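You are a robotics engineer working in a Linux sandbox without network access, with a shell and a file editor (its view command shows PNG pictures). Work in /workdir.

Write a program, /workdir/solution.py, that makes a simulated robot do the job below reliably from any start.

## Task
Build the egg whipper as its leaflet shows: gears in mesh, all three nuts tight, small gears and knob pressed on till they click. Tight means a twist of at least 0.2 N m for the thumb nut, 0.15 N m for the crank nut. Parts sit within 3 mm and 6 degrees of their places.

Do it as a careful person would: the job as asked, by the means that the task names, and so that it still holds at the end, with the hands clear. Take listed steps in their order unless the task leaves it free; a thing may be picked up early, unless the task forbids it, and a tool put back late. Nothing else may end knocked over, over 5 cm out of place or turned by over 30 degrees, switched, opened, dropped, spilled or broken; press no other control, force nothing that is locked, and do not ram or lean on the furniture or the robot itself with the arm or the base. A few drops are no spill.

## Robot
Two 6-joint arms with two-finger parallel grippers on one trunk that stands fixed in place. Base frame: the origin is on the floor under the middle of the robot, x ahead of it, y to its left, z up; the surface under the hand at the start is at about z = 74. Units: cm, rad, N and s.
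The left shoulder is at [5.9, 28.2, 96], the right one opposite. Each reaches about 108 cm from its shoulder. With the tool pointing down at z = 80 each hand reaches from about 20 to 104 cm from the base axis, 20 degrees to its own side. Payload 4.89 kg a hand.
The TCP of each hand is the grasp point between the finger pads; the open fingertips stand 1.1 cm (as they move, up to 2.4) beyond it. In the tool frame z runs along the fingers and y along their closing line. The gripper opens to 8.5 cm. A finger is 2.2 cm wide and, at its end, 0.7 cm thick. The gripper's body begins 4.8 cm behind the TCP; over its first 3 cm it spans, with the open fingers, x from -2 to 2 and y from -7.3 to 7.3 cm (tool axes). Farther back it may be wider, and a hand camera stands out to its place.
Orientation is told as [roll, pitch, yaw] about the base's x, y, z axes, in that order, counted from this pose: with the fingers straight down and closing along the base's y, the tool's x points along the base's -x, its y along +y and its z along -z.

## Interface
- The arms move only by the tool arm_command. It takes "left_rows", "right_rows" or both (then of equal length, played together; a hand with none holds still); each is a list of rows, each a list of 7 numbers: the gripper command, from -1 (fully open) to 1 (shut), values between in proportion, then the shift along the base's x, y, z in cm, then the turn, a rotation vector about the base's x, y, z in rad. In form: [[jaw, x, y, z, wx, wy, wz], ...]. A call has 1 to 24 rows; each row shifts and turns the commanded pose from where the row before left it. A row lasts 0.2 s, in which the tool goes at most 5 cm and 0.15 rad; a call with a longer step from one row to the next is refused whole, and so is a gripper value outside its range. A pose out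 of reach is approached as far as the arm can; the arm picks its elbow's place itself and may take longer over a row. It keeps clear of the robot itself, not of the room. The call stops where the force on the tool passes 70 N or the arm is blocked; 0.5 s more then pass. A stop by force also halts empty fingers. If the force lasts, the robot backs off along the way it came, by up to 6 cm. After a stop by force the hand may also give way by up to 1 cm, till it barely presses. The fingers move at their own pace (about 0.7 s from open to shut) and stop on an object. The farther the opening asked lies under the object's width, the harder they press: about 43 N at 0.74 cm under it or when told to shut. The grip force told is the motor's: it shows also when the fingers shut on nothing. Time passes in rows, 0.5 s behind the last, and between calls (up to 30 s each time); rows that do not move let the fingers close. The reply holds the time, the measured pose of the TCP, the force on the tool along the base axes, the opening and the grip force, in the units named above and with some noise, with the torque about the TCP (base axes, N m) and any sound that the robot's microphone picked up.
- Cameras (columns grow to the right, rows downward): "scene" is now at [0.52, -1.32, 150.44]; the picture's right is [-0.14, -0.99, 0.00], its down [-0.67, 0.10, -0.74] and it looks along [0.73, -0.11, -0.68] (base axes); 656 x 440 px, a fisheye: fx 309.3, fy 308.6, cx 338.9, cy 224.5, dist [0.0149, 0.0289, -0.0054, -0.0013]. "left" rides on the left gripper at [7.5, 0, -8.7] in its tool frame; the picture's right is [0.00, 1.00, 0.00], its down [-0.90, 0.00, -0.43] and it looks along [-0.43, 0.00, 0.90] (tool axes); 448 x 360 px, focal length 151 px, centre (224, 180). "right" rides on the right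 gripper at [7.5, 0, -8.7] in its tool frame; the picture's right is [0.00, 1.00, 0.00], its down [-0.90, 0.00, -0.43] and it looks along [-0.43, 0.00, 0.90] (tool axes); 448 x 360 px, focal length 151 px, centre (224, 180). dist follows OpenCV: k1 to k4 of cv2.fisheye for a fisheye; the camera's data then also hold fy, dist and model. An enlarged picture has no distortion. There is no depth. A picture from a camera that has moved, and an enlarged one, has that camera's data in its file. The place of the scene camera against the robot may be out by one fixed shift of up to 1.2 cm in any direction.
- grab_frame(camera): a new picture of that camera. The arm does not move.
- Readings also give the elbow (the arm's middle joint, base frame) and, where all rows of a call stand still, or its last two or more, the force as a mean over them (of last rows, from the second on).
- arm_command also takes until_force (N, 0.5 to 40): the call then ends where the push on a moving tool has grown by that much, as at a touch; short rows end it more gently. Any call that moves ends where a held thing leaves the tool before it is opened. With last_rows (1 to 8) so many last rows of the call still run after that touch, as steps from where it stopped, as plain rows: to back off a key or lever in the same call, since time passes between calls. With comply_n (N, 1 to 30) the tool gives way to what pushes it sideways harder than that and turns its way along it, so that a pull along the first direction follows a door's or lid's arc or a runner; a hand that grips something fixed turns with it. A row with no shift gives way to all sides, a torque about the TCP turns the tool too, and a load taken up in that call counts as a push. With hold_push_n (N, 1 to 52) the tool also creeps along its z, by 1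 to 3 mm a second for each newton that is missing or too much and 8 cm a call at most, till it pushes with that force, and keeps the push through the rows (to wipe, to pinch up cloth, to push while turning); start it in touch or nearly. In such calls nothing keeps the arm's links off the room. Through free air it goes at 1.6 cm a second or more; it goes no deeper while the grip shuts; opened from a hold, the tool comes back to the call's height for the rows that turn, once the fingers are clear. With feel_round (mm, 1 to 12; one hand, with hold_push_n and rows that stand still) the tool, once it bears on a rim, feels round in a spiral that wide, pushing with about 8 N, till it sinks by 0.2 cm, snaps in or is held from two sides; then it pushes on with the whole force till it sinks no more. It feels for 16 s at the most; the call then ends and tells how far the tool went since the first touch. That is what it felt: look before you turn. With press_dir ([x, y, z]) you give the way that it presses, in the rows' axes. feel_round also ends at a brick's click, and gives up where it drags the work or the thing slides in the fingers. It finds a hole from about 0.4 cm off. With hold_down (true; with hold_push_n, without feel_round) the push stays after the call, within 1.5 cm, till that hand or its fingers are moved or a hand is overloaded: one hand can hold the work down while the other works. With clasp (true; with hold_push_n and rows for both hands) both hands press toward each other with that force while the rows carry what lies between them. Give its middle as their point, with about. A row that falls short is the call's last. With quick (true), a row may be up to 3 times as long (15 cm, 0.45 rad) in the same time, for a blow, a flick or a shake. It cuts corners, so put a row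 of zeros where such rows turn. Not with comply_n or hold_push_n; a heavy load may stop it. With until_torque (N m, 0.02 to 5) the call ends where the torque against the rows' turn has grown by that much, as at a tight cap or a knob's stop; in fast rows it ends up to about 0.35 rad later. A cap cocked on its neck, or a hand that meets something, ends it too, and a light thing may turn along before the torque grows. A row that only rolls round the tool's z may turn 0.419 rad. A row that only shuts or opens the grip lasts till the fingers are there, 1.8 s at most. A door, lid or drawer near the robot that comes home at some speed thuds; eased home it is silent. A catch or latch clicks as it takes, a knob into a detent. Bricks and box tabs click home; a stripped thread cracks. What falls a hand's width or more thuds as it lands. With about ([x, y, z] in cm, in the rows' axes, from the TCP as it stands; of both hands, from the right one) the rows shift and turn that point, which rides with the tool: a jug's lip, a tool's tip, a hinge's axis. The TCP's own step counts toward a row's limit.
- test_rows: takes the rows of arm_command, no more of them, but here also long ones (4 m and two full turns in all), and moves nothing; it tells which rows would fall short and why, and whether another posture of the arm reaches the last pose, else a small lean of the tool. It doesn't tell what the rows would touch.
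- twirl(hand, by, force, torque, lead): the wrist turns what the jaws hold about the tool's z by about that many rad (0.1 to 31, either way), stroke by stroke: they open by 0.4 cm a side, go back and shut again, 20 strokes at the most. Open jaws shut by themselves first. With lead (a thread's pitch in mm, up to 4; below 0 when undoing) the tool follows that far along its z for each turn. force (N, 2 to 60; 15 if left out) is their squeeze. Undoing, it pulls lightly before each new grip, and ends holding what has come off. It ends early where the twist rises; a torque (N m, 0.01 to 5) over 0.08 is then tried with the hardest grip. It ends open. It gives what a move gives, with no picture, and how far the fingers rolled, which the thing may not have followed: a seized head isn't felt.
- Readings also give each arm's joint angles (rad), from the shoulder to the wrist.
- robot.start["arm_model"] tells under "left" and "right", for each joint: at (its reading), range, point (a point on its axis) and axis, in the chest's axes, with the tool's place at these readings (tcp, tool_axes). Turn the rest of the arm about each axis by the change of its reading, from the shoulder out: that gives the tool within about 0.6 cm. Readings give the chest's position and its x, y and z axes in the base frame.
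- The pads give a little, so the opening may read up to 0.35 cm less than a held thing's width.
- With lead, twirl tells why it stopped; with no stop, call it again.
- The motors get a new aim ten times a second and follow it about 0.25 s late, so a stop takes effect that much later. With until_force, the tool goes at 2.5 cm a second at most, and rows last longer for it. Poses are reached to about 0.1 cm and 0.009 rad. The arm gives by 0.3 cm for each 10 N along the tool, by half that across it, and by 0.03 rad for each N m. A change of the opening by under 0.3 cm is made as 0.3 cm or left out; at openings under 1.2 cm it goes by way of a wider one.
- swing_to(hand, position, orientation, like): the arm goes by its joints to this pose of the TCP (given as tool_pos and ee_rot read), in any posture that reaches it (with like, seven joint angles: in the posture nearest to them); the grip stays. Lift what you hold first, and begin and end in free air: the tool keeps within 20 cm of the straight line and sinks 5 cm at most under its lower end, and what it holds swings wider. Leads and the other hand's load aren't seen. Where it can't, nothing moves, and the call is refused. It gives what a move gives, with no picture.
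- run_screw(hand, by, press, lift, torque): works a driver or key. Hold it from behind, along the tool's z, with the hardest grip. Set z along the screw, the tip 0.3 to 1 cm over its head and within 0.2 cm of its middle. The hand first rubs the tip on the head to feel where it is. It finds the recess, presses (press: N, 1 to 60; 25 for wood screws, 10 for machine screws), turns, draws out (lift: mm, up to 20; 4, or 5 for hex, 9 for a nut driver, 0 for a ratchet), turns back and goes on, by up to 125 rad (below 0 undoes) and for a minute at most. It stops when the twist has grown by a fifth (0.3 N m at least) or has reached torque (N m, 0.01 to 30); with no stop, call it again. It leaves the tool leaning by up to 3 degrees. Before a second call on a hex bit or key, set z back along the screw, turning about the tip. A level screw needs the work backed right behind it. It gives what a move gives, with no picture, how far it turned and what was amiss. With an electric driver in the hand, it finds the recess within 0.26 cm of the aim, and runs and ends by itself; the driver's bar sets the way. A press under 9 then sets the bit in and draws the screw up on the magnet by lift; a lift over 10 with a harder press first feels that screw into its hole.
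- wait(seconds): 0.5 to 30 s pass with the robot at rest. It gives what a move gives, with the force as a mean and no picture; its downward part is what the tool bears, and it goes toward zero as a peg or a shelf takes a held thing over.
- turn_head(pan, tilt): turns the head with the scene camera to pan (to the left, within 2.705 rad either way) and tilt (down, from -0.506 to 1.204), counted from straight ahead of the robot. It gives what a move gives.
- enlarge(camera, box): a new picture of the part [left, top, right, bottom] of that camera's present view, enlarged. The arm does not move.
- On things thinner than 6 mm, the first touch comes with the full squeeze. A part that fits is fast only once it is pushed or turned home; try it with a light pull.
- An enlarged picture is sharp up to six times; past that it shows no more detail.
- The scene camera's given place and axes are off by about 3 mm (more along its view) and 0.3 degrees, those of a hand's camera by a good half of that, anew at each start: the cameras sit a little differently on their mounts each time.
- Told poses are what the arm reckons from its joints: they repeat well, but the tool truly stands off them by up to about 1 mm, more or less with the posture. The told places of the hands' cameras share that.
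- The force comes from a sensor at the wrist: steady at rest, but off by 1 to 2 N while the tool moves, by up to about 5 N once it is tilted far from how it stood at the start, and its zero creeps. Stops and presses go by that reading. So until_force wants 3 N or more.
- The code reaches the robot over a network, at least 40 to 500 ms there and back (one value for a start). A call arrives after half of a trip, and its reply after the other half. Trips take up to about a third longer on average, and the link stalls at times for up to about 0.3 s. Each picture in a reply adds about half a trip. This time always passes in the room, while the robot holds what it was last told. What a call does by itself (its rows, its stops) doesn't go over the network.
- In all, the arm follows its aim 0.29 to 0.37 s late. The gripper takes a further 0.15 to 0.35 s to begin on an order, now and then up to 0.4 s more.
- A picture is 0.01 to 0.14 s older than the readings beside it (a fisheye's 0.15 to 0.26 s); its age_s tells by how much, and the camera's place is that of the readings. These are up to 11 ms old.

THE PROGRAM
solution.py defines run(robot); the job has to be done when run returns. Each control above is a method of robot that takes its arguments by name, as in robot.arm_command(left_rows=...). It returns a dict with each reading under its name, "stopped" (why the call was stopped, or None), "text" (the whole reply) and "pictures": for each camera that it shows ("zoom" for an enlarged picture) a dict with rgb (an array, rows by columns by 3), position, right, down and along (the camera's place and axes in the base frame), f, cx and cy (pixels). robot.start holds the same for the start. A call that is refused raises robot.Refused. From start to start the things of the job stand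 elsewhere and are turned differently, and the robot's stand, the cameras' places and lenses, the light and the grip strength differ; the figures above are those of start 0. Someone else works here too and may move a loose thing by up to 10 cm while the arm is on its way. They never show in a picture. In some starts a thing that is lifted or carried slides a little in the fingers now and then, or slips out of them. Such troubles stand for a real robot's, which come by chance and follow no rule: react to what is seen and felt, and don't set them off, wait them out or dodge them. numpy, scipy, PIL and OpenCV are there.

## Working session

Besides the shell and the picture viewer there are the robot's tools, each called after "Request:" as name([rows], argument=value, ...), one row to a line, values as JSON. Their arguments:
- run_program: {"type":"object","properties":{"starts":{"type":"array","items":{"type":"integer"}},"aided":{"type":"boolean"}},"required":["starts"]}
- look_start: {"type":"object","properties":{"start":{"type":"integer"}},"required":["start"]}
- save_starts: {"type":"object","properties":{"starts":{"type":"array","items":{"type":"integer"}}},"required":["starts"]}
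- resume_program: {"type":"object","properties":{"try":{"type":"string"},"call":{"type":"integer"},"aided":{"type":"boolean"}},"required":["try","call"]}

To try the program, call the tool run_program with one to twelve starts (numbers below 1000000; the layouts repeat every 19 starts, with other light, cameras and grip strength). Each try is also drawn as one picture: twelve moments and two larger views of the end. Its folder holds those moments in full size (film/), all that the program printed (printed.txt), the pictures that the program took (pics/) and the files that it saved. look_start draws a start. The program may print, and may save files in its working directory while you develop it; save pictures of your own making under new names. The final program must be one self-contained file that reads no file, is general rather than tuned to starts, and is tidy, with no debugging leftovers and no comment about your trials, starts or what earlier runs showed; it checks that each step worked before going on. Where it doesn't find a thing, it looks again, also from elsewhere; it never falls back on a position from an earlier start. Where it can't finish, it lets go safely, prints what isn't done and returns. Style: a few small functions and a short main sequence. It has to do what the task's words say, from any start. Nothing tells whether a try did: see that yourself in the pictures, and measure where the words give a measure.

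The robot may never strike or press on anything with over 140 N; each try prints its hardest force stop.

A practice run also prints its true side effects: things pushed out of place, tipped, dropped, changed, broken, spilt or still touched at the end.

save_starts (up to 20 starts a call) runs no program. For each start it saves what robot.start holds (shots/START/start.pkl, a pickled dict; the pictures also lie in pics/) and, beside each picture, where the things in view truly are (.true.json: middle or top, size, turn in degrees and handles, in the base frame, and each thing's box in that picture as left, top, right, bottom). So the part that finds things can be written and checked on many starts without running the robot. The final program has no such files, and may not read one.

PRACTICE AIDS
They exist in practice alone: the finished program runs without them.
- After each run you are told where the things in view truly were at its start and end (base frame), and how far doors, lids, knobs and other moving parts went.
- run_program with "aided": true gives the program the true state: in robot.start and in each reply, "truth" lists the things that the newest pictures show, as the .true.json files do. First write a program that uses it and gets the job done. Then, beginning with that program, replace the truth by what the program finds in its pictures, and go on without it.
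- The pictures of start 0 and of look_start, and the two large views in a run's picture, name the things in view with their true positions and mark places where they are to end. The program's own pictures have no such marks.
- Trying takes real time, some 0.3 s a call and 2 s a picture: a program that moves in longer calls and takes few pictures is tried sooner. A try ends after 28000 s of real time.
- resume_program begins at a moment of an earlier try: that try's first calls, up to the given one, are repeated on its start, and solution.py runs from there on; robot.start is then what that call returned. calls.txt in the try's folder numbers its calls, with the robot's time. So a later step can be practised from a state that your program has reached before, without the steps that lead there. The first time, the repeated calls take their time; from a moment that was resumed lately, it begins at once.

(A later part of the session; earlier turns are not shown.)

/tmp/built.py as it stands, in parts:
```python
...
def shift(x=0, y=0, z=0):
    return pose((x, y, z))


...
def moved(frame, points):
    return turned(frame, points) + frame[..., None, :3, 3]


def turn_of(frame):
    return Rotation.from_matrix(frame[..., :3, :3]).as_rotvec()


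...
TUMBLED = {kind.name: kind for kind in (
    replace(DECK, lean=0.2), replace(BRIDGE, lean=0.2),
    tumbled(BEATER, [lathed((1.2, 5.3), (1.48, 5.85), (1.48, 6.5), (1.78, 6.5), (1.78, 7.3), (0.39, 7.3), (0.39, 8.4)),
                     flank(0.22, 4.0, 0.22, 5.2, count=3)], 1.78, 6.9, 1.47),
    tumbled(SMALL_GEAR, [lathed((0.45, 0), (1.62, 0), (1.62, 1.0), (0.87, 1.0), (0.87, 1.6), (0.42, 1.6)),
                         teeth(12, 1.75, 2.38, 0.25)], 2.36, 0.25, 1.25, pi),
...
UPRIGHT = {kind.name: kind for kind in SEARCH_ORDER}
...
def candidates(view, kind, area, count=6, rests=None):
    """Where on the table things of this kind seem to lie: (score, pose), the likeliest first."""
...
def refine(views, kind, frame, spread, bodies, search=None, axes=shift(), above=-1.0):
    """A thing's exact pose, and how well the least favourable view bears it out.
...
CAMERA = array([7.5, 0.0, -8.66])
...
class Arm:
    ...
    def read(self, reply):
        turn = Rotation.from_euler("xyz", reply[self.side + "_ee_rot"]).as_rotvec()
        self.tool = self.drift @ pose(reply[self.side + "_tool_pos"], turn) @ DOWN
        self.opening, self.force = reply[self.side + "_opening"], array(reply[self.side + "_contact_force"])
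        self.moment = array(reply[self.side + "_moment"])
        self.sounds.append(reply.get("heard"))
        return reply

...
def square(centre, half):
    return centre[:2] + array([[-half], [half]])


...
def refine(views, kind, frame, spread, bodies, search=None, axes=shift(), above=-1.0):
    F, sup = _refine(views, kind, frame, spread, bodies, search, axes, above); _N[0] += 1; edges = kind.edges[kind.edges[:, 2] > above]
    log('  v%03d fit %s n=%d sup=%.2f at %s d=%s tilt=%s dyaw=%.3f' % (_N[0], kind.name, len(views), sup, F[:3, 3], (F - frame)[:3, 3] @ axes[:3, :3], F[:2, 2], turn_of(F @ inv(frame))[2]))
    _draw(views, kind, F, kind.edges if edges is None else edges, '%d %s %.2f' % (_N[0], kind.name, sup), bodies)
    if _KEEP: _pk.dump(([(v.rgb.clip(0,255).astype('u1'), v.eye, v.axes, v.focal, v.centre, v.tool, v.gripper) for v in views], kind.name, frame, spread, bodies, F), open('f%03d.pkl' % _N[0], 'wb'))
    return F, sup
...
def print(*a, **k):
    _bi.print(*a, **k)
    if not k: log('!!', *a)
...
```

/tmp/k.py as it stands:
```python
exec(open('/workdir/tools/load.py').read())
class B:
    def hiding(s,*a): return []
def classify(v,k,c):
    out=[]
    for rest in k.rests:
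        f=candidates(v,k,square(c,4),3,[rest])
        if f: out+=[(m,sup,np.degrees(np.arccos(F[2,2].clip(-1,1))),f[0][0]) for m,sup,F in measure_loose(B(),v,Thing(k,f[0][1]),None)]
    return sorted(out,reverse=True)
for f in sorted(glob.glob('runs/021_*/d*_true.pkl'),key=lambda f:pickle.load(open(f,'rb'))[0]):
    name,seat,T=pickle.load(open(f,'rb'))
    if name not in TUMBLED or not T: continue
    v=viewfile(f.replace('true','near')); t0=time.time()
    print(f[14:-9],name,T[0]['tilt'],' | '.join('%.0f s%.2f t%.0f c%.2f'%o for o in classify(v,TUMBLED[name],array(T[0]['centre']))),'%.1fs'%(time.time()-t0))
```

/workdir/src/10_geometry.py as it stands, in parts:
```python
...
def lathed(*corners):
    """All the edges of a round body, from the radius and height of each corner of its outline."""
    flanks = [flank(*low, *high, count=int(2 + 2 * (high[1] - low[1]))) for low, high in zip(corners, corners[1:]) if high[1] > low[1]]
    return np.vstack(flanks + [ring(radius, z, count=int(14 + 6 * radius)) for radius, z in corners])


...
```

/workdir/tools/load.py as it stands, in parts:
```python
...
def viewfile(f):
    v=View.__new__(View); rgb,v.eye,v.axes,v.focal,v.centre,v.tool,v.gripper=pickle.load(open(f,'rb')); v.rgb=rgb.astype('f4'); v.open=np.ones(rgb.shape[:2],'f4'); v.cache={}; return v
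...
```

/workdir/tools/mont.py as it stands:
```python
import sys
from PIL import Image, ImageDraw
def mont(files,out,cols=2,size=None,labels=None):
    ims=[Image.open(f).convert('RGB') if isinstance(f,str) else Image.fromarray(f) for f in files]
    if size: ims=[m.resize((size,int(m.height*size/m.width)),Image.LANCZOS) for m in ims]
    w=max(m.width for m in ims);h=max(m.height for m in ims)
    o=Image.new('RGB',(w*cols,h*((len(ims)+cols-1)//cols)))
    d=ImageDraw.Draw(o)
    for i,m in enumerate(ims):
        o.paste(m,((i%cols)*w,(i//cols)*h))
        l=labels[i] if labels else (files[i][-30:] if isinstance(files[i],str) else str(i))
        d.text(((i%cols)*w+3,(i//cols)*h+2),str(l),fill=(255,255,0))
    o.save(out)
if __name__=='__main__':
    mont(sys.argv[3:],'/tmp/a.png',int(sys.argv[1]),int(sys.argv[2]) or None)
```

View /workdir/runs/021_start12/d09_near.jpg

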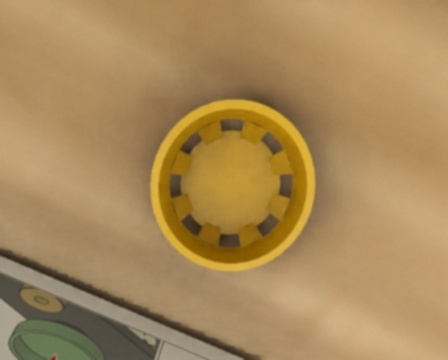

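```bash
cd /workdir && grep "fit\|pick\|stock" runs/021_start12/log.txt | cut -c1-130 | head -50; cat > /tmp/k2.py <<'E'
exec(open('/workdir/tools/load.py').read())
for s in (8,9,10,12):
    st=pickle.load(open(f'runs/021_start{s}/state_cal.pkl','rb'))
    for a in st['arms']: print(s,moved(a[0],CAMERA[None])[0]-CAMERA,turn_of(a[0])*1000)
for s,n in [(12,9),(12,2),(12,11),(9,9),(9,2)]:
    name,seat,T=pickle.load(open(f'runs/021_start{s}/d{n:02d}_true.pkl','rb')); v=viewfile(f'runs/021_start{s}/d{n:02d}_near.pkl')
    for k in (TUMBLED[name],UPRIGHT[name]):
        sc,F=candidates(v,k,square(array(T[0]['centre']),4),3,[shift()])[0]
        for sz in (.1,.6):
            G,sup=refine([v],k,F,(.2,.2,sz,.004,.004,.08),[]); print(s,name,sz,'%.2f'%sup,G[:3,3],T[0]['centre'],v.eye[2])
E
OMP_NUM_THREADS=1 python3 /tmp/k2.py
```

```text
  v002 fit base n=4 sup=0.45 at [48.545 -9.062 73.741] d=[ 0.037  0.267 -0.259] tilt=[ 0.    -0.001] dyaw=0.003
  v003 fit base n=4 sup=0.60 at [48.592 -9.039 74.062] d=[0.047 0.033 0.062] tilt=[ 0. -0.] dyaw=0.002
stock rack(74,-37) beater(74,-31) beater(61,-47) base(49,-9) deck(48,12) bridge(64,12) large gear(67,-17) small gear(36,-28) small
  v005 fit sleeve n=1 sup=1.00 at [44.841 25.536 73.978] d=[ 0.003 -0.023 -0.022] tilt=[-0. -0.] dyaw=0.000
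  pick left sleeve [44.841 25.536 73.978] tilt 0
  v006 fit sleeve n=2 sup=1.00 at [44.841 25.552 73.961] d=[ 0.001  0.016 -0.017] tilt=[ 0. -0.] dyaw=0.000
  v007 fit sleeve n=1 sup=0.99 at [44.854 25.554 73.985] d=[-0.009 -0.026  0.001] tilt=[ 0.    -0.001] dyaw=0.000
  v008 fit sleeve n=1 sup=1.00 at [56.505 29.432 83.918] d=[-0.002  0.     0.   ] tilt=[-0.001  0.002] dyaw=-0.000
  v010 fit beater n=1 sup=1.00 at [ 73.551 -31.188  74.709] d=[ 0.001 -0.004 -0.091] tilt=[-0.  0.] dyaw=0.000
  pick right beater [ 73.551 -31.188  74.709] tilt 0
  v011 fit beater n=2 sup=1.00 at [ 73.553 -31.194  74.727] d=[ 0.003 -0.006  0.018] tilt=[-0. -0.] dyaw=0.000
  v012 fit beater n=1 sup=0.98 at [ 73.543 -31.241  74.713] d=[-0.006 -0.037  0.006] tilt=[0.    0.002] dyaw=-0.000
  v013 fit beater n=1 sup=0.91 at [ 44.7   -57.456  89.941] d=[ 0.001 -0.001  0.002] tilt=[0.003 0.006] dyaw=-0.000
  v015 fit small gear n=1 sup=1.00 at [ 36.38  -27.606  74.023] d=[-0.006  0.014  0.023] tilt=[ 0. -0.] dyaw=-0.004
  pick right small gear [ 36.38  -27.606  74.023] tilt 11
  v016 fit small gear n=2 sup=0.91 at [ 36.383 -27.614  74.027] d=[ 0.003 -0.008  0.004] tilt=[ 0. -0.] dyaw=0.008
  v017 fit small gear n=1 sup=0.88 at [ 36.394 -27.621  74.03 ] d=[-0.024 -0.057 -0.037] tilt=[0.    0.001] dyaw=-0.004
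  v018 fit small gear n=1 sup=0.88 at [39.951 28.432 89.891] d=[-0.003 -0.001 -0.002] tilt=[-0.001 -0.004] dyaw=0.000
  v020 fit thumb nut n=1 sup=1.00 at [65.428 36.765 74.021] d=[-0.019 -0.011  0.021] tilt=[0. 0.] dyaw=-0.000
  pick left thumb nut [65.428 36.765 74.021] tilt 0
  v021 fit thumb nut n=2 sup=1.00 at [65.433 36.781 74.031] d=[0.005 0.015 0.01 ] tilt=[0. 0.] dyaw=0.000
  v022 fit thumb nut n=1 sup=0.99 at [65.441 36.715 74.028] d=[-0.027 -0.079 -0.021] tilt=[0.002 0.004] dyaw=-0.000
  v023 fit thumb nut n=1 sup=0.99 at [42.001 30.974 84.014] d=[-0.002 -0.001  0.002] tilt=[0.002 0.003] dyaw=0.000
  v025 fit large gear n=1 sup=0.85 at [ 66.672 -16.715  74.052] d=[0.004 0.01  0.052] tilt=[-0.  0.] dyaw=0.003
  pick right large gear [ 66.672 -16.715  74.052] tilt 0
  v026 fit large gear n=2 sup=0.81 at [ 66.685 -16.742  74.076] d=[ 0.013 -0.027  0.024] tilt=[-0.001 -0.   ] dyaw=0.003
  v027 fit large gear n=1 sup=0.78 at [ 66.691 -16.76   74.086] d=[-0.008 -0.058  0.005] tilt=[-0.008 -0.   ] dyaw=-0.001
  v028 fit large gear n=1 sup=0.79 at [ 66.692 -16.759  74.118] d=[-0.01  -0.057 -0.027] tilt=[-0.013 -0.001] dyaw=0.000
  v029 fit large gear n=1 sup=0.79 at [ 66.695 -16.763  74.117] d=[-0.012 -0.061 -0.026] tilt=[-0.013 -0.   ] dyaw=-0.000
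  v030 fit large gear n=1 sup=0.80 at [ 66.708 -16.754  74.211] d=[-0.027 -0.053 -0.119] tilt=[-0.026 -0.003] dyaw=0.011
  v031 fit large gear n=1 sup=0.72 at [29.621 -7.892 89.953] d=[-0.007 -0.004 -0.001] tilt=[0.004 0.002] dyaw=0.000
  v032 fit large gear n=1 sup=0.75 at [29.631 -7.898 89.971] d=[-0.015 -0.012 -0.019] tilt=[0.001 0.002] dyaw=-0.001
  v033 fit large gear n=1 sup=0.74 at [29.631 -7.898 89.973] d=[-0.015 -0.012 -0.021] tilt=[0.    0.002] dyaw=-0.001
  v034 fit large gear n=1 sup=0.75 at [29.631 -7.899 89.976] d=[-0.015 -0.013 -0.024] tilt=[0.    0.002] dyaw=-0.001
  v036 fit crank n=1 sup=0.93 at [73.848 -4.545 74.001] d=[-0.041 -0.012  0.001] tilt=[0. 0.] dyaw=0.005
  pick right crank [73.848 -4.545 74.001] tilt 0
  v037 fit crank n=2 sup=0.93 at [73.849 -4.538 74.033] d=[0.001 0.007 0.032] tilt=[0. 0.] dyaw=0.000
  v038 fit crank n=1 sup=0.93 at [73.923 -4.549 74.032] d=[-0.011 -0.024 -0.029] tilt=[-0.    -0.003] dyaw=0.002
  v039 fit crank n=1 sup=0.99 at [ 41.492 -33.459  83.942] d=[-0.004 -0.002 -0.002] tilt=[ 0.003 -0.005] dyaw=-0.001
  v041 fit sleeve n=1 sup=1.00 at [68.428 24.995 73.978] d=[ 0.022 -0.008 -0.022] tilt=[ 0. -0.] dyaw=0.000
  pick left sleeve [68.428 24.995 73.978] tilt 0
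  v042 fit sleeve n=2 sup=1.00 at [68.428 25.01  73.963] d=[-0.001  0.015 -0.015] tilt=[ 0. -0.] dyaw=0.000
  v043 fit sleeve n=1 sup=0.97 at [68.465 25.007 73.981] d=[-0.004 -0.021  0.003] tilt=[0.001 0.001] dyaw=-0.000
  v044 fit sleeve n=1 sup=0.97 at [81.463 41.058 90.028] d=[ 0.    -0.004  0.001] tilt=[-0.004  0.001] dyaw=0.000
  v046 fit funnel n=1 sup=0.98 at [ 92.968 -45.903  73.98 ] d=[ 0.017 -0.015 -0.02 ] tilt=[0. 0.] dyaw=0.000
  pick right funnel [ 92.968 -45.903  73.98 ] tilt 0
  v047 fit funnel n=2 sup=0.98 at [ 92.971 -45.911  73.993] d=[ 0.003 -0.007  0.013] tilt=[0. 0.] dyaw=0.000
  v048 fit funnel n=1 sup=0.94 at [ 93.007 -45.913  73.992] d=[0.005 0.005 0.01 ] tilt=[-0.001  0.002] dyaw=-0.000
  v049 fit funnel n=1 sup=0.94 at [ 78.351 -12.392  89.966] d=[ 0.002 -0.     0.002] tilt=[-0.004  0.001] dyaw=0.000
  v051 fit crank nut n=1 sup=1.00 at [87.274 19.16  74.022] d=[-0.035  0.006  0.022] tilt=[-0.  0.] dyaw=-0.000
8 [ 0.002 -0.012 -0.233] [0.315 2.042 0.08 ]
8 [-0.055  0.18  -0.324] [ 1.394  1.43  -0.581]
9 [ 0.007  0.051 -0.286] [ 2.543  2.847 -0.126]
9 [-0.025  0.148 -0.302] [ 0.859  0.827 -0.614]
10 [ 0.156 -0.093 -0.293] [-0.072  1.952  0.475]
10 [-0.073  0.061 -0.253] [ 1.624  0.535 -0.238]
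12 [-0.258 -0.019  0.114] [ 1.851 -0.619  0.091]
12 [ 0.079 -0.027 -0.102] [1.274 0.954 0.031]
12 strainer 0.1 0.55 [77.391  5.752 74.004] [77.2, 5.4, 74.9] 95.26225
12 strainer 0.6 1.00 [77.261  5.499 74.026] [77.2, 5.4, 74.9] 95.26225
12 strainer 0.1 1.00 [77.262  5.498 74.021] [77.2, 5.4, 74.9] 95.26225
12 strainer 0.6 1.00 [77.261  5.497 74.03 ] [77.2, 5.4, 74.9] 95.26225
12 small gear 0.1 0.75 [39.896 28.403 74.029] [39.9, 28.4, 74.8] 97.561745
12 small gear 0.6 0.77 [39.903 28.402 74.26 ] [39.9, 28.4, 74.8] 97.561745
12 small gear 0.1 0.78 [39.885 28.414 74.002] [39.9, 28.4, 74.8] 97.561745
12 small gear 0.6 1.00 [39.89  28.413 74.186] [39.9, 28.4, 74.8] 97.561745
12 small gear 0.1 0.74 [39.909 28.401 74.019] [39.9, 28.4, 74.8] 97.57223
12 small gear 0.6 0.76 [39.922 28.394 74.26 ] [39.9, 28.4, 74.8] 97.57223
12 small gear 0.1 1.00 [39.91  28.401 74.036] [39.9, 28.4, 74.8] 97.57223
12 small gear 0.6 1.00 [39.913 28.399 74.211] [39.9, 28.4, 74.8] 97.57223
9 strainer 0.1 1.00 [ 80.412 -15.75   74.006] [80.4, -15.7, 74.9] 100.40187
9 strainer 0.6 1.00 [ 80.412 -15.75   74.012] [80.4, -15.7, 74.9] 100.40187
9 strainer 0.1 1.00 [ 80.412 -15.75   74.009] [80.4, -15.7, 74.9] 100.40187
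9 strainer 0.6 1.00 [ 80.413 -15.75   74.011] [80.4, -15.7, 74.9] 100.40187
9 small gear 0.1 0.93 [39.593 14.415 74.032] [39.5, 14.4, 74.8] 97.742546
9 small gear 0.6 0.97 [39.608 14.41  74.336] [39.5, 14.4, 74.8] 97.742546
9 small gear 0.1 1.00 [39.594 14.416 74.032] [39.5, 14.4, 74.8] 97.742546
9 small gear 0.6 1.00 [39.596 14.415 74.161] [39.5, 14.4, 74.8] 97.742546
```

```bash
cd /workdir && sed -i 's/count=int(14 + 6 \* radius)/count=int(20 + 10 * radius)/' src/10_geometry.py && OMP_NUM_THREADS=1 python3 /tmp/k.py | grep "strainer\|gear\|thumb" | cut -c1-90 && tools/build.sh tools/dev.py tools/drop2.py
```

```text
9/d11 small gear 0 258 s0.89 t0 c0.92 | 188 s0.89 t180 c0.87 | 38 s0.55 t72 c0.28 | -19 s0
9/d02 small gear 0 237 s0.89 t0 c0.94 | 184 s0.88 t180 c0.85 | 56 s0.62 t72 c0.29 | -23 s0
10/d11 small gear 0 243 s0.86 t0 c0.90 | 178 s0.87 t180 c0.82 | 24 s0.50 t72 c0.27 | -13 s
10/d02 small gear 0 254 s0.89 t0 c0.91 | 187 s0.89 t180 c0.83 | 43 s0.58 t72 c0.30 | -24 s
12/d11 small gear 0 247 s0.89 t0 c0.92 | 189 s0.89 t180 c0.84 | 50 s0.58 t72 c0.29 | -15 s
12/d02 small gear 0 186 s0.88 t180 c0.85 | 182 s0.78 t0 c0.73 | 50 s0.58 t72 c0.29 | -12 s
8/d02 small gear 180 184 s0.85 t180 c0.74 | 101 s0.57 t0 c0.68 | -39 s0.27 t72 c0.23 | -50
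9/d09 strainer 0 183 s1.00 t0 c0.70 | 71 s0.52 t180 c0.69 | 27 s0.47 t90 c0.25 | -5 s0.35 
10/d09 strainer 0 177 s1.00 t0 c0.65 | 78 s0.58 t180 c0.59 | -18 s0.35 t90 c0.21 | -35 s0.
12/d09 strainer 0 197 s1.00 t0 c0.66 | 99 s0.61 t180 c0.68 | -27 s0.32 t90 c0.23 | -53 s0.
8/d09 strainer 180 191 s0.95 t180 c0.57 | 110 s0.81 t0 c0.59 | -38 s0.27 t90 c0.26 | -44 s
9/d12 thumb nut 180 164 s1.00 t180 c1.00 | 96 s0.89 t0 c0.99 | 28 s0.50 t90 c0.38 | 11 s0.
10/d12 thumb nut 180 182 s0.96 t180 c0.88 | 95 s0.81 t0 c0.81 | 57 s0.65 t90 c0.45 | 16 s0
10/d03 thumb nut 0 111 s1.00 t0 c0.63 | 6 s0.44 t90 c0.36 | -13 s0.27 t180 c0.51 | -78 s0.
12/d12 thumb nut 180 154 s0.99 t180 c0.90 | 106 s1.00 t0 c0.85 | -13 s0.33 t90 c0.42 | -36
12/d03 thumb nut 0 111 s1.00 t0 c0.62 | 12 s0.43 t90 c0.35 | -1 s0.38 t90 c0.35 | -4 s0.32
8/d12 thumb nut 0 109 s1.00 t0 c0.60 | 96 s0.78 t90 c0.42 | 68 s0.70 t90 c0.42 | 1 s0.35 t
8/d03 thumb nut 180 148 s0.99 t180 c0.84 | 107 s1.00 t0 c0.80 | 30 s0.51 t90 c0.38 | -19 s
1675 solution.py
```

Request:
run_program(starts=[11,14,16,18], aided=true)

```text
start 11: the program ran to its end; ended at 1025 s after 490 calls; force stops 0; side effects: whip funnel is still touched; picture: runs/022_start11/film.png
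truly, at the start (base frame, cm): whipper base middle [50.6, -5.2, 81.2], turned 97.0 degrees; whipper bowl middle [58.7, -26.8, 77.8], turned -113.0 degrees; gear deck middle [34.9, 29.4, 76.1], turned 123.0 degrees; bridge plate middle [70.0, 15.7, 75.8], turned -98.0 degrees; beater middle [41.7, -20.9, 78.2], turned -37.0 degrees; beater middle [82.2, -53.3, 78.2], turned -159.0 degrees; large gear middle [66.2, -7.7, 78.5], turned 112.0 degrees; spacer sleeve middle [33.4, 0.5, 75.3], turned -152.0 degrees; spacer sleeve middle [58.6, 32.9, 75.3], turned -19.0 degrees; crank arm middle [78.1, 20.7, 75.2], turned -102.0 degrees; funnel middle [74.0, -38.8, 80.1], turned -92.0 degrees; yolk strainer middle [88.6, -41.3, 74.9], turned -117.0 degrees; small gear middle [60.5, -40.7, 74.8], turned 134.0 degrees; small gear middle [87.2, -31.7, 74.8], turned -80.0 degrees; thumb nut middle [77.2, 29.9, 74.8], turned -132.0 degrees; thumb nut middle [65.8, 34.8, 74.8], turned 163.0 degrees
truly, at the end (base frame, cm): whipper base middle [50.6, -5.2, 81.2], turned 97.0 degrees; whipper bowl middle [58.7, -26.8, 77.8], turned -113.0 degrees; gear deck middle [34.9, 29.4, 76.1], turned 123.0 degrees; bridge plate middle [70.0, 15.7, 75.8], turned -98.0 degrees; beater middle [41.7, -20.9, 78.2], turned -37.0 degrees; beater middle [82.2, -53.3, 78.2], turned -159.0 degrees; large gear middle [66.2, -7.7, 78.5], turned 112.0 degrees; spacer sleeve middle [33.4, 0.5, 75.3], turned -152.0 degrees; spacer sleeve middle [58.6, 32.9, 75.3], turned -19.0 degrees; crank arm middle [78.1, 20.7, 75.2], turned -102.0 degrees; funnel middle [75.3, -19.6, 78.7], turned -4.0 degrees; yolk strainer middle [88.6, -41.3, 74.9], turned -117.0 degrees; small gear middle [60.5, -40.7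, 74.8], turned 134.0 degrees; small gear middle [87.2, -31.7, 74.8], turned -80.0 degrees; thumb nut middle [37.2, -38.1, 75.4], turned -60.0 degrees; thumb nut middle [65.8, 34.8, 74.8], turned 163.0 degrees
Trouble: the sleeve has moved.
Trouble: the sleeve has moved.
Trouble: the sleeve has moved.
Trouble: the sleeve has moved.
Trouble: the thumb nut is not in the fingers.
Trouble: the thumb nut is not in the fingers.
Trouble: the thumb nut is not in the fingers.
Trouble: the thumb nut is not in the fingers.
Trouble: the crank nut cannot be found.
Trouble: the crank nut cannot be found.
Trouble: the crank nut cannot be found.
Trouble: the crank nut cannot be found.
Trouble: the right arm finds no clear way.
Trouble: the beater is not in the fingers.
Trouble: the right arm finds no clear way.
Trouble: the right arm finds no clear way.
Trouble: the right arm finds no clear way.

start 14: the program ran to its end; ended at 1271 s after 945 calls; force stops 0; side effects: none; picture: runs/022_start14/film.png
truly, at the start (base frame, cm): whipper base middle [66.6, -2.3, 81.2], turned -89.0 degrees; whipper bowl middle [63.1, -30.4, 77.8], turned -84.0 degrees; gear deck middle [59.0, 41.6, 75.2], turned -21.0 degrees; bridge plate middle [75.2, 19.8, 75.8], turned -91.0 degrees; beater middle [85.3, -24.9, 78.2], turned -69.0 degrees; beater middle [103.0, -33.2, 78.2], turned 174.0 degrees; large gear middle [80.2, -12.1, 78.5], turned -86.0 degrees; spacer sleeve middle [46.4, 0.1, 75.3], turned -154.0 degrees; spacer sleeve middle [50.4, 12.2, 75.3], turned -8.0 degrees; crank arm middle [81.8, 5.6, 75.2], turned 6.0 degrees; funnel middle [77.5, -34.3, 80.1], turned -90.0 degrees; yolk strainer middle [86.9, -37.7, 74.9], turned 92.0 degrees; small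 gear middle [41.9, -20.9, 74.8], turned -178.0 degrees; small gear middle [45.7, -10.0, 74.8], turned 53.0 degrees; thumb nut middle [93.2, 31.7, 74.8], turned -59.0 degrees; thumb nut middle [71.0, 43.4, 74.8], turned 7.0 degrees
truly, at the end (base frame, cm): whipper base middle [66.6, -2.3, 81.2], turned -89.0 degrees; whipper bowl middle [63.1, -30.4, 77.8], turned -84.0 degrees; gear deck middle [59.0, 41.6, 75.2], turned -21.0 degrees; bridge plate middle [75.2, 19.8, 75.8], turned -91.0 degrees; beater middle [36.4, -12.9, 78.2], turned -56.0 degrees; beater middle [103.0, -33.2, 78.2], turned 174.0 degrees; large gear middle [80.2, -12.1, 78.5], turned -86.0 degrees; spacer sleeve middle [80.9, 38.5, 75.3], turned -178.0 degrees; spacer sleeve middle [50.4, 12.2, 75.3], turned -8.0 degrees; crank arm middle [81.8, 5.6, 75.2], turned 6.0 degrees; funnel middle [37.2, -40.1, 77.3], turned 129.0 degrees; yolk strainer middle [49.0, 1.4, 74.9], turned 89.0 degrees; small gear middle [38.0, 24.0, 74.8], turned -180.0 degrees; small gear middle [45.7, -10.0, 74.8], turned 53.0 degrees; thumb nut middle [93.2, 31.7, 74.8], turned -59.0 degrees; thumb nut middle [47.6, 29.1, 74.8], turned -130.0 degrees
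Trouble: the crank nut has moved.
Trouble: the crank nut has moved.
Trouble: the crank nut has moved.
Trouble: the crank nut has moved.
Trouble: the funnel cannot be gripped where it lies.
Trouble: the funnel cannot be gripped where it lies.
Trouble: the funnel cannot be gripped where it lies.
Trouble: the funnel cannot be gripped where it lies.
Trouble: the thumb nut is not in the fingers.
Trouble: the crank nut has moved.

start 16: the program ran to its end; ended at 1307 s after 1013 calls; force stops 0; side effects: none; picture: runs/022_start16/film.png
truly, at the start (base frame, cm): whipper base middle [67.6, -6.0, 81.2], turned -87.0 degrees; whipper bowl middle [64.5, -29.6, 77.8], turned -96.0 degrees; gear deck middle [54.1, 13.7, 76.5], turned -178.0 degrees; bridge plate middle [74.5, 17.1, 75.8], turned -93.0 degrees; beater middle [53.4, -20.3, 78.2], turned 6.0 degrees; beater middle [42.2, -28.2, 78.2], turned -126.0 degrees; large gear middle [50.2, -10.8, 78.5], turned 17.0 degrees; spacer sleeve middle [83.8, 23.9, 75.3], turned -60.0 degrees; spacer sleeve middle [73.3, 43.9, 75.3], turned 133.0 degrees; crank arm middle [85.7, 2.4, 75.2], turned -105.0 degrees; funnel middle [91.1, -31.7, 77.3], turned 123.0 degrees; yolk strainer middle [91.8, -46.0, 74.9], turned 52.0 degrees; small gear middle [46.8, -41.8, 74.8], turned -15.0 degrees; small gear middle [61.7, -41.7, 74.8], turned 93.0 degrees; thumb nut middle [70.0, 31.7, 74.8], turned 159.0 degrees; thumb nut middle [85.9, 35.1, 74.8], turned 120.0 degrees
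truly, at the end (base frame, cm): whipper base middle [67.6, -6.0, 81.2], turned -87.0 degrees; whipper bowl middle [64.5, -29.6, 77.8], turned -96.0 degrees; gear deck middle [54.1, 13.7, 76.5], turned -178.0 degrees; bridge plate middle [74.5, 17.1, 75.8], turned -93.0 degrees; beater middle [53.4, -20.3, 78.2], turned 6.0 degrees; beater middle [38.5, 25.1, 78.2], turned -123.0 degrees; large gear middle [50.2, -10.8, 78.5], turned 17.0 degrees; spacer sleeve middle [47.5, 29.6, 75.3], turned 74.0 degrees; spacer sleeve middle [73.3, 43.9, 75.3], turned 133.0 degrees; crank arm middle [85.7, 2.4, 75.2], turned -105.0 degrees; funnel middle [57.5, 32.1, 77.3], turned 34.0 degrees; yolk strainer middle [48.0, -38.8, 74.9], turned 109.0 degrees; small gear middle [36.9, -6.8, 74.8], turned 150.0 degrees; small gear middle [61.7, -41.7, 74.8], turned 93.0 degrees; thumb nut middle [41.1, -25.8, 74.8], turned -60.0 degrees; thumb nut middle [85.9, 35.1, 74.8], turned 120.0 degrees
Trouble: the sleeve has moved.
Trouble: the thumb nut has moved.
Trouble: the thumb nut is not in the fingers.

start 18: the program ran to its end; ended at 1232 s after 895 calls; force stops 0; side effects: none; picture: runs/022_start18/film.png
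truly, at the start (base frame, cm): whipper base middle [51.4, -13.3, 81.2], turned 87.0 degrees; whipper bowl middle [58.1, -33.4, 77.8], turned -102.0 degrees; gear deck middle [49.7, 6.9, 76.6], turned -174.0 degrees; bridge plate middle [67.3, 12.8, 75.8], turned -87.0 degrees; beater middle [71.2, -27.1, 79.0], turned -91.0 degrees; beater middle [62.8, -44.8, 78.2], turned 30.0 degrees; large gear middle [70.2, -14.7, 78.5], turned 34.0 degrees; spacer sleeve middle [52.0, 24.0, 75.3], turned -4.0 degrees; spacer sleeve middle [70.8, 25.4, 75.3], turned -105.0 degrees; crank arm middle [78.4, -4.9, 75.2], turned 177.0 degrees; funnel middle [71.1, -39.2, 80.1], turned -91.0 degrees; yolk strainer middle [81.7, -39.7, 74.9], turned 17.0 degrees; small gear middle [33.4, -21.4, 74.8], turned -44.0 degrees; small gear middle [93.9, -51.3, 74.8], turned -35.0 degrees; thumb nut middle [74.6, 39.4, 74.8], turned -127.0 degrees; thumb nut middle [65.2, -1.7, 74.8], turned 51.0 degrees
truly, at the end (base frame, cm): whipper base middle [51.4, -13.3, 81.2], turned 87.0 degrees; whipper bowl middle [58.1, -33.4, 77.8], turned -102.0 degrees; gear deck middle [49.7, 6.9, 76.6], turned -174.0 degrees; bridge plate middle [67.3, 12.8, 75.8], turned -87.0 degrees; beater middle [70.7, 16.6, 76.7], turned 125.0 degrees; beater middle [62.8, -44.8, 78.2], turned 30.0 degrees; large gear middle [70.2, -14.7, 78.5], turned 34.0 degrees; spacer sleeve middle [52.0, 24.0, 75.3], turned -4.0 degrees; spacer sleeve middle [79.6, 28.5, 75.3], turned -105.0 degrees; crank arm middle [78.4, -4.9, 75.2], turned 177.0 degrees; funnel middle [45.3, 35.0, 77.3], turned 135.0 degrees; yolk strainer middle [36.0, -22.0, 74.9], turned 65.0 degrees; small gear middle [39.0, 23.9, 74.8], turned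 -59.0 degrees; small gear middle [93.9, -51.3, 74.8], turned -35.0 degrees; thumb nut middle [80.6, 39.9, 74.8], turned -42.0 degrees; thumb nut middle [65.2, -1.7, 74.8], turned 51.0 degrees
Trouble: the fingers met something beside the sleeve.
Trouble: the crank nut has moved.
Trouble: the funnel cannot be gripped where it lies.
Trouble: the funnel cannot be gripped where it lies.
Trouble: the funnel cannot be gripped where it lies.
Trouble: the funnel cannot be gripped where it lies.
Trouble: the beater cannot be gripped where it lies.
Trouble: the beater cannot be gripped where it lies.
Trouble: the beater cannot be gripped where it lies.
Trouble: the beater cannot be gripped where it lies.
```

```bash
cd /workdir && wc -l src/*.py
```

```text
   26 src/00_head.py
  123 src/10_geometry.py
  188 src/20_parts.py
  298 src/30_vision.py
  158 src/40_arm.py
  121 src/50_bench.py
  166 src/55_finding.py
  202 src/60_hands.py
  246 src/70_steps.py
 1528 total
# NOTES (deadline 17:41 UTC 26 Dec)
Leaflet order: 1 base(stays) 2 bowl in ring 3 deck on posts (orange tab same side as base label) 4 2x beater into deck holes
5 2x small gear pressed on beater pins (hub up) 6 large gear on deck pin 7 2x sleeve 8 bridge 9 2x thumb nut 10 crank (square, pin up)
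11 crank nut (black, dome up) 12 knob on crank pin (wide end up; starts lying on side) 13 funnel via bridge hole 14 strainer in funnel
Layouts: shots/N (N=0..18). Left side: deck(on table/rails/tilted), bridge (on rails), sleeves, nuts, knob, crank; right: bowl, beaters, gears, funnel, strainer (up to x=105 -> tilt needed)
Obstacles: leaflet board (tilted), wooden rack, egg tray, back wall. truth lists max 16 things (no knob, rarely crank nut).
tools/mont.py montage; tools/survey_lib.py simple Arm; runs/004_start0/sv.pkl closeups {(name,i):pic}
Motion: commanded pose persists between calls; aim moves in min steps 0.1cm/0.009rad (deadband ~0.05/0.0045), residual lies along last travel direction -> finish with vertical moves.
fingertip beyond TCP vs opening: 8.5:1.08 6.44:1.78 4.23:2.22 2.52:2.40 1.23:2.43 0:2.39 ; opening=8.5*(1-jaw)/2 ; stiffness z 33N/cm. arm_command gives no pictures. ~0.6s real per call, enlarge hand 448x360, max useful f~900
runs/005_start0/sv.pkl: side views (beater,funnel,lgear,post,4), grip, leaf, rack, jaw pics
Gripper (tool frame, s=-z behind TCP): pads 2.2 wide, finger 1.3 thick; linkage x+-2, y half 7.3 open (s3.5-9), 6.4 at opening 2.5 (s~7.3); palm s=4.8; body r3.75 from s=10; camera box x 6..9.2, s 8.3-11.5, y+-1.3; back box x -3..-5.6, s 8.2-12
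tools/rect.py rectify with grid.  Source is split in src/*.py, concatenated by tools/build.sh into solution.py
## measured geometry (cm). W frame: x along posts, label/tab at -y
base: slab 10.5x7.2 (half) r3 top z1.2; ring ro6.02 ri~5.55 z~1.85; posts x=+-8.2 shoulder r.8 z9.2, post r.4 top z14.4 r.3 (thread from 13.2); label half 3x.6 y-7.8 z.66
deck: half 9.7x6.6 r3, thick~.5; post holes r.455; beater holes (+-2.1,-2) r1.54; funnel hole (3.5,3) r.85; pin (-3.55,3.41) h1.6 r.5 top r.32; tab half 3x.27 y-6.13 h2.0
bridge: half 9.7x2.87 r1.2 centre y1.865 thick .8 (on rails z1.4); post holes r.5; shaft hole r.925; funnel hole r.85
sleeve r.9 (top .85) hole .455 h2.7; nut r1.4(top1.35) hole .42 h1.5; cnut 12-gon r1.25 h1.6 top r.8 (cyl to 1.1)
sgear body r1.62 z1.0, hub r.87 z1.6, hole .42, 12 teeth tip 2.38; lgear body r3.03 z1.6, hub r1.1 z2.2, 20 teeth tip 3.78 (teeth at 0 deg = square face normal), shaft r.8 to z7 (top r.68), square half .45 to 7.9, thread r.3 to 9.07 (top r.22)
crank: square hole half .49 at origin, bar x -1..6.45 half w .98 thick 1, pin x5.55 r.4 top z2.45 r.27. leaflet crank direction ~195deg in W
knob: r1.15 z0..1.6, r1.3 at 2.4, 1.15 at 3.1, top 3.35; hole at z=0 end. beater: collar r1.78 z6.5-7.3, boss r1.48, pin r.39 top 8.5, whisk r1.25 (in rack +0.8)
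funnel rim r2.71/2.45 z5.5-6.6, stem r.7 to z4.2 (in rack +2.8); strainer rim r2.71/2.45 h1.8; bowl rim r6.25-6.32 z7.55
leaflet 42x30 board, top edge z~100.5, 14.5 behind foot; wall ~20 behind leaflet foot; rack top 20.3x5 z81.3 holes -5.85(r1.68),0(r1.68),+6.3(r1.02), feet 8.2x1.6 at +-9.15; eggs r2.2 top~81
```

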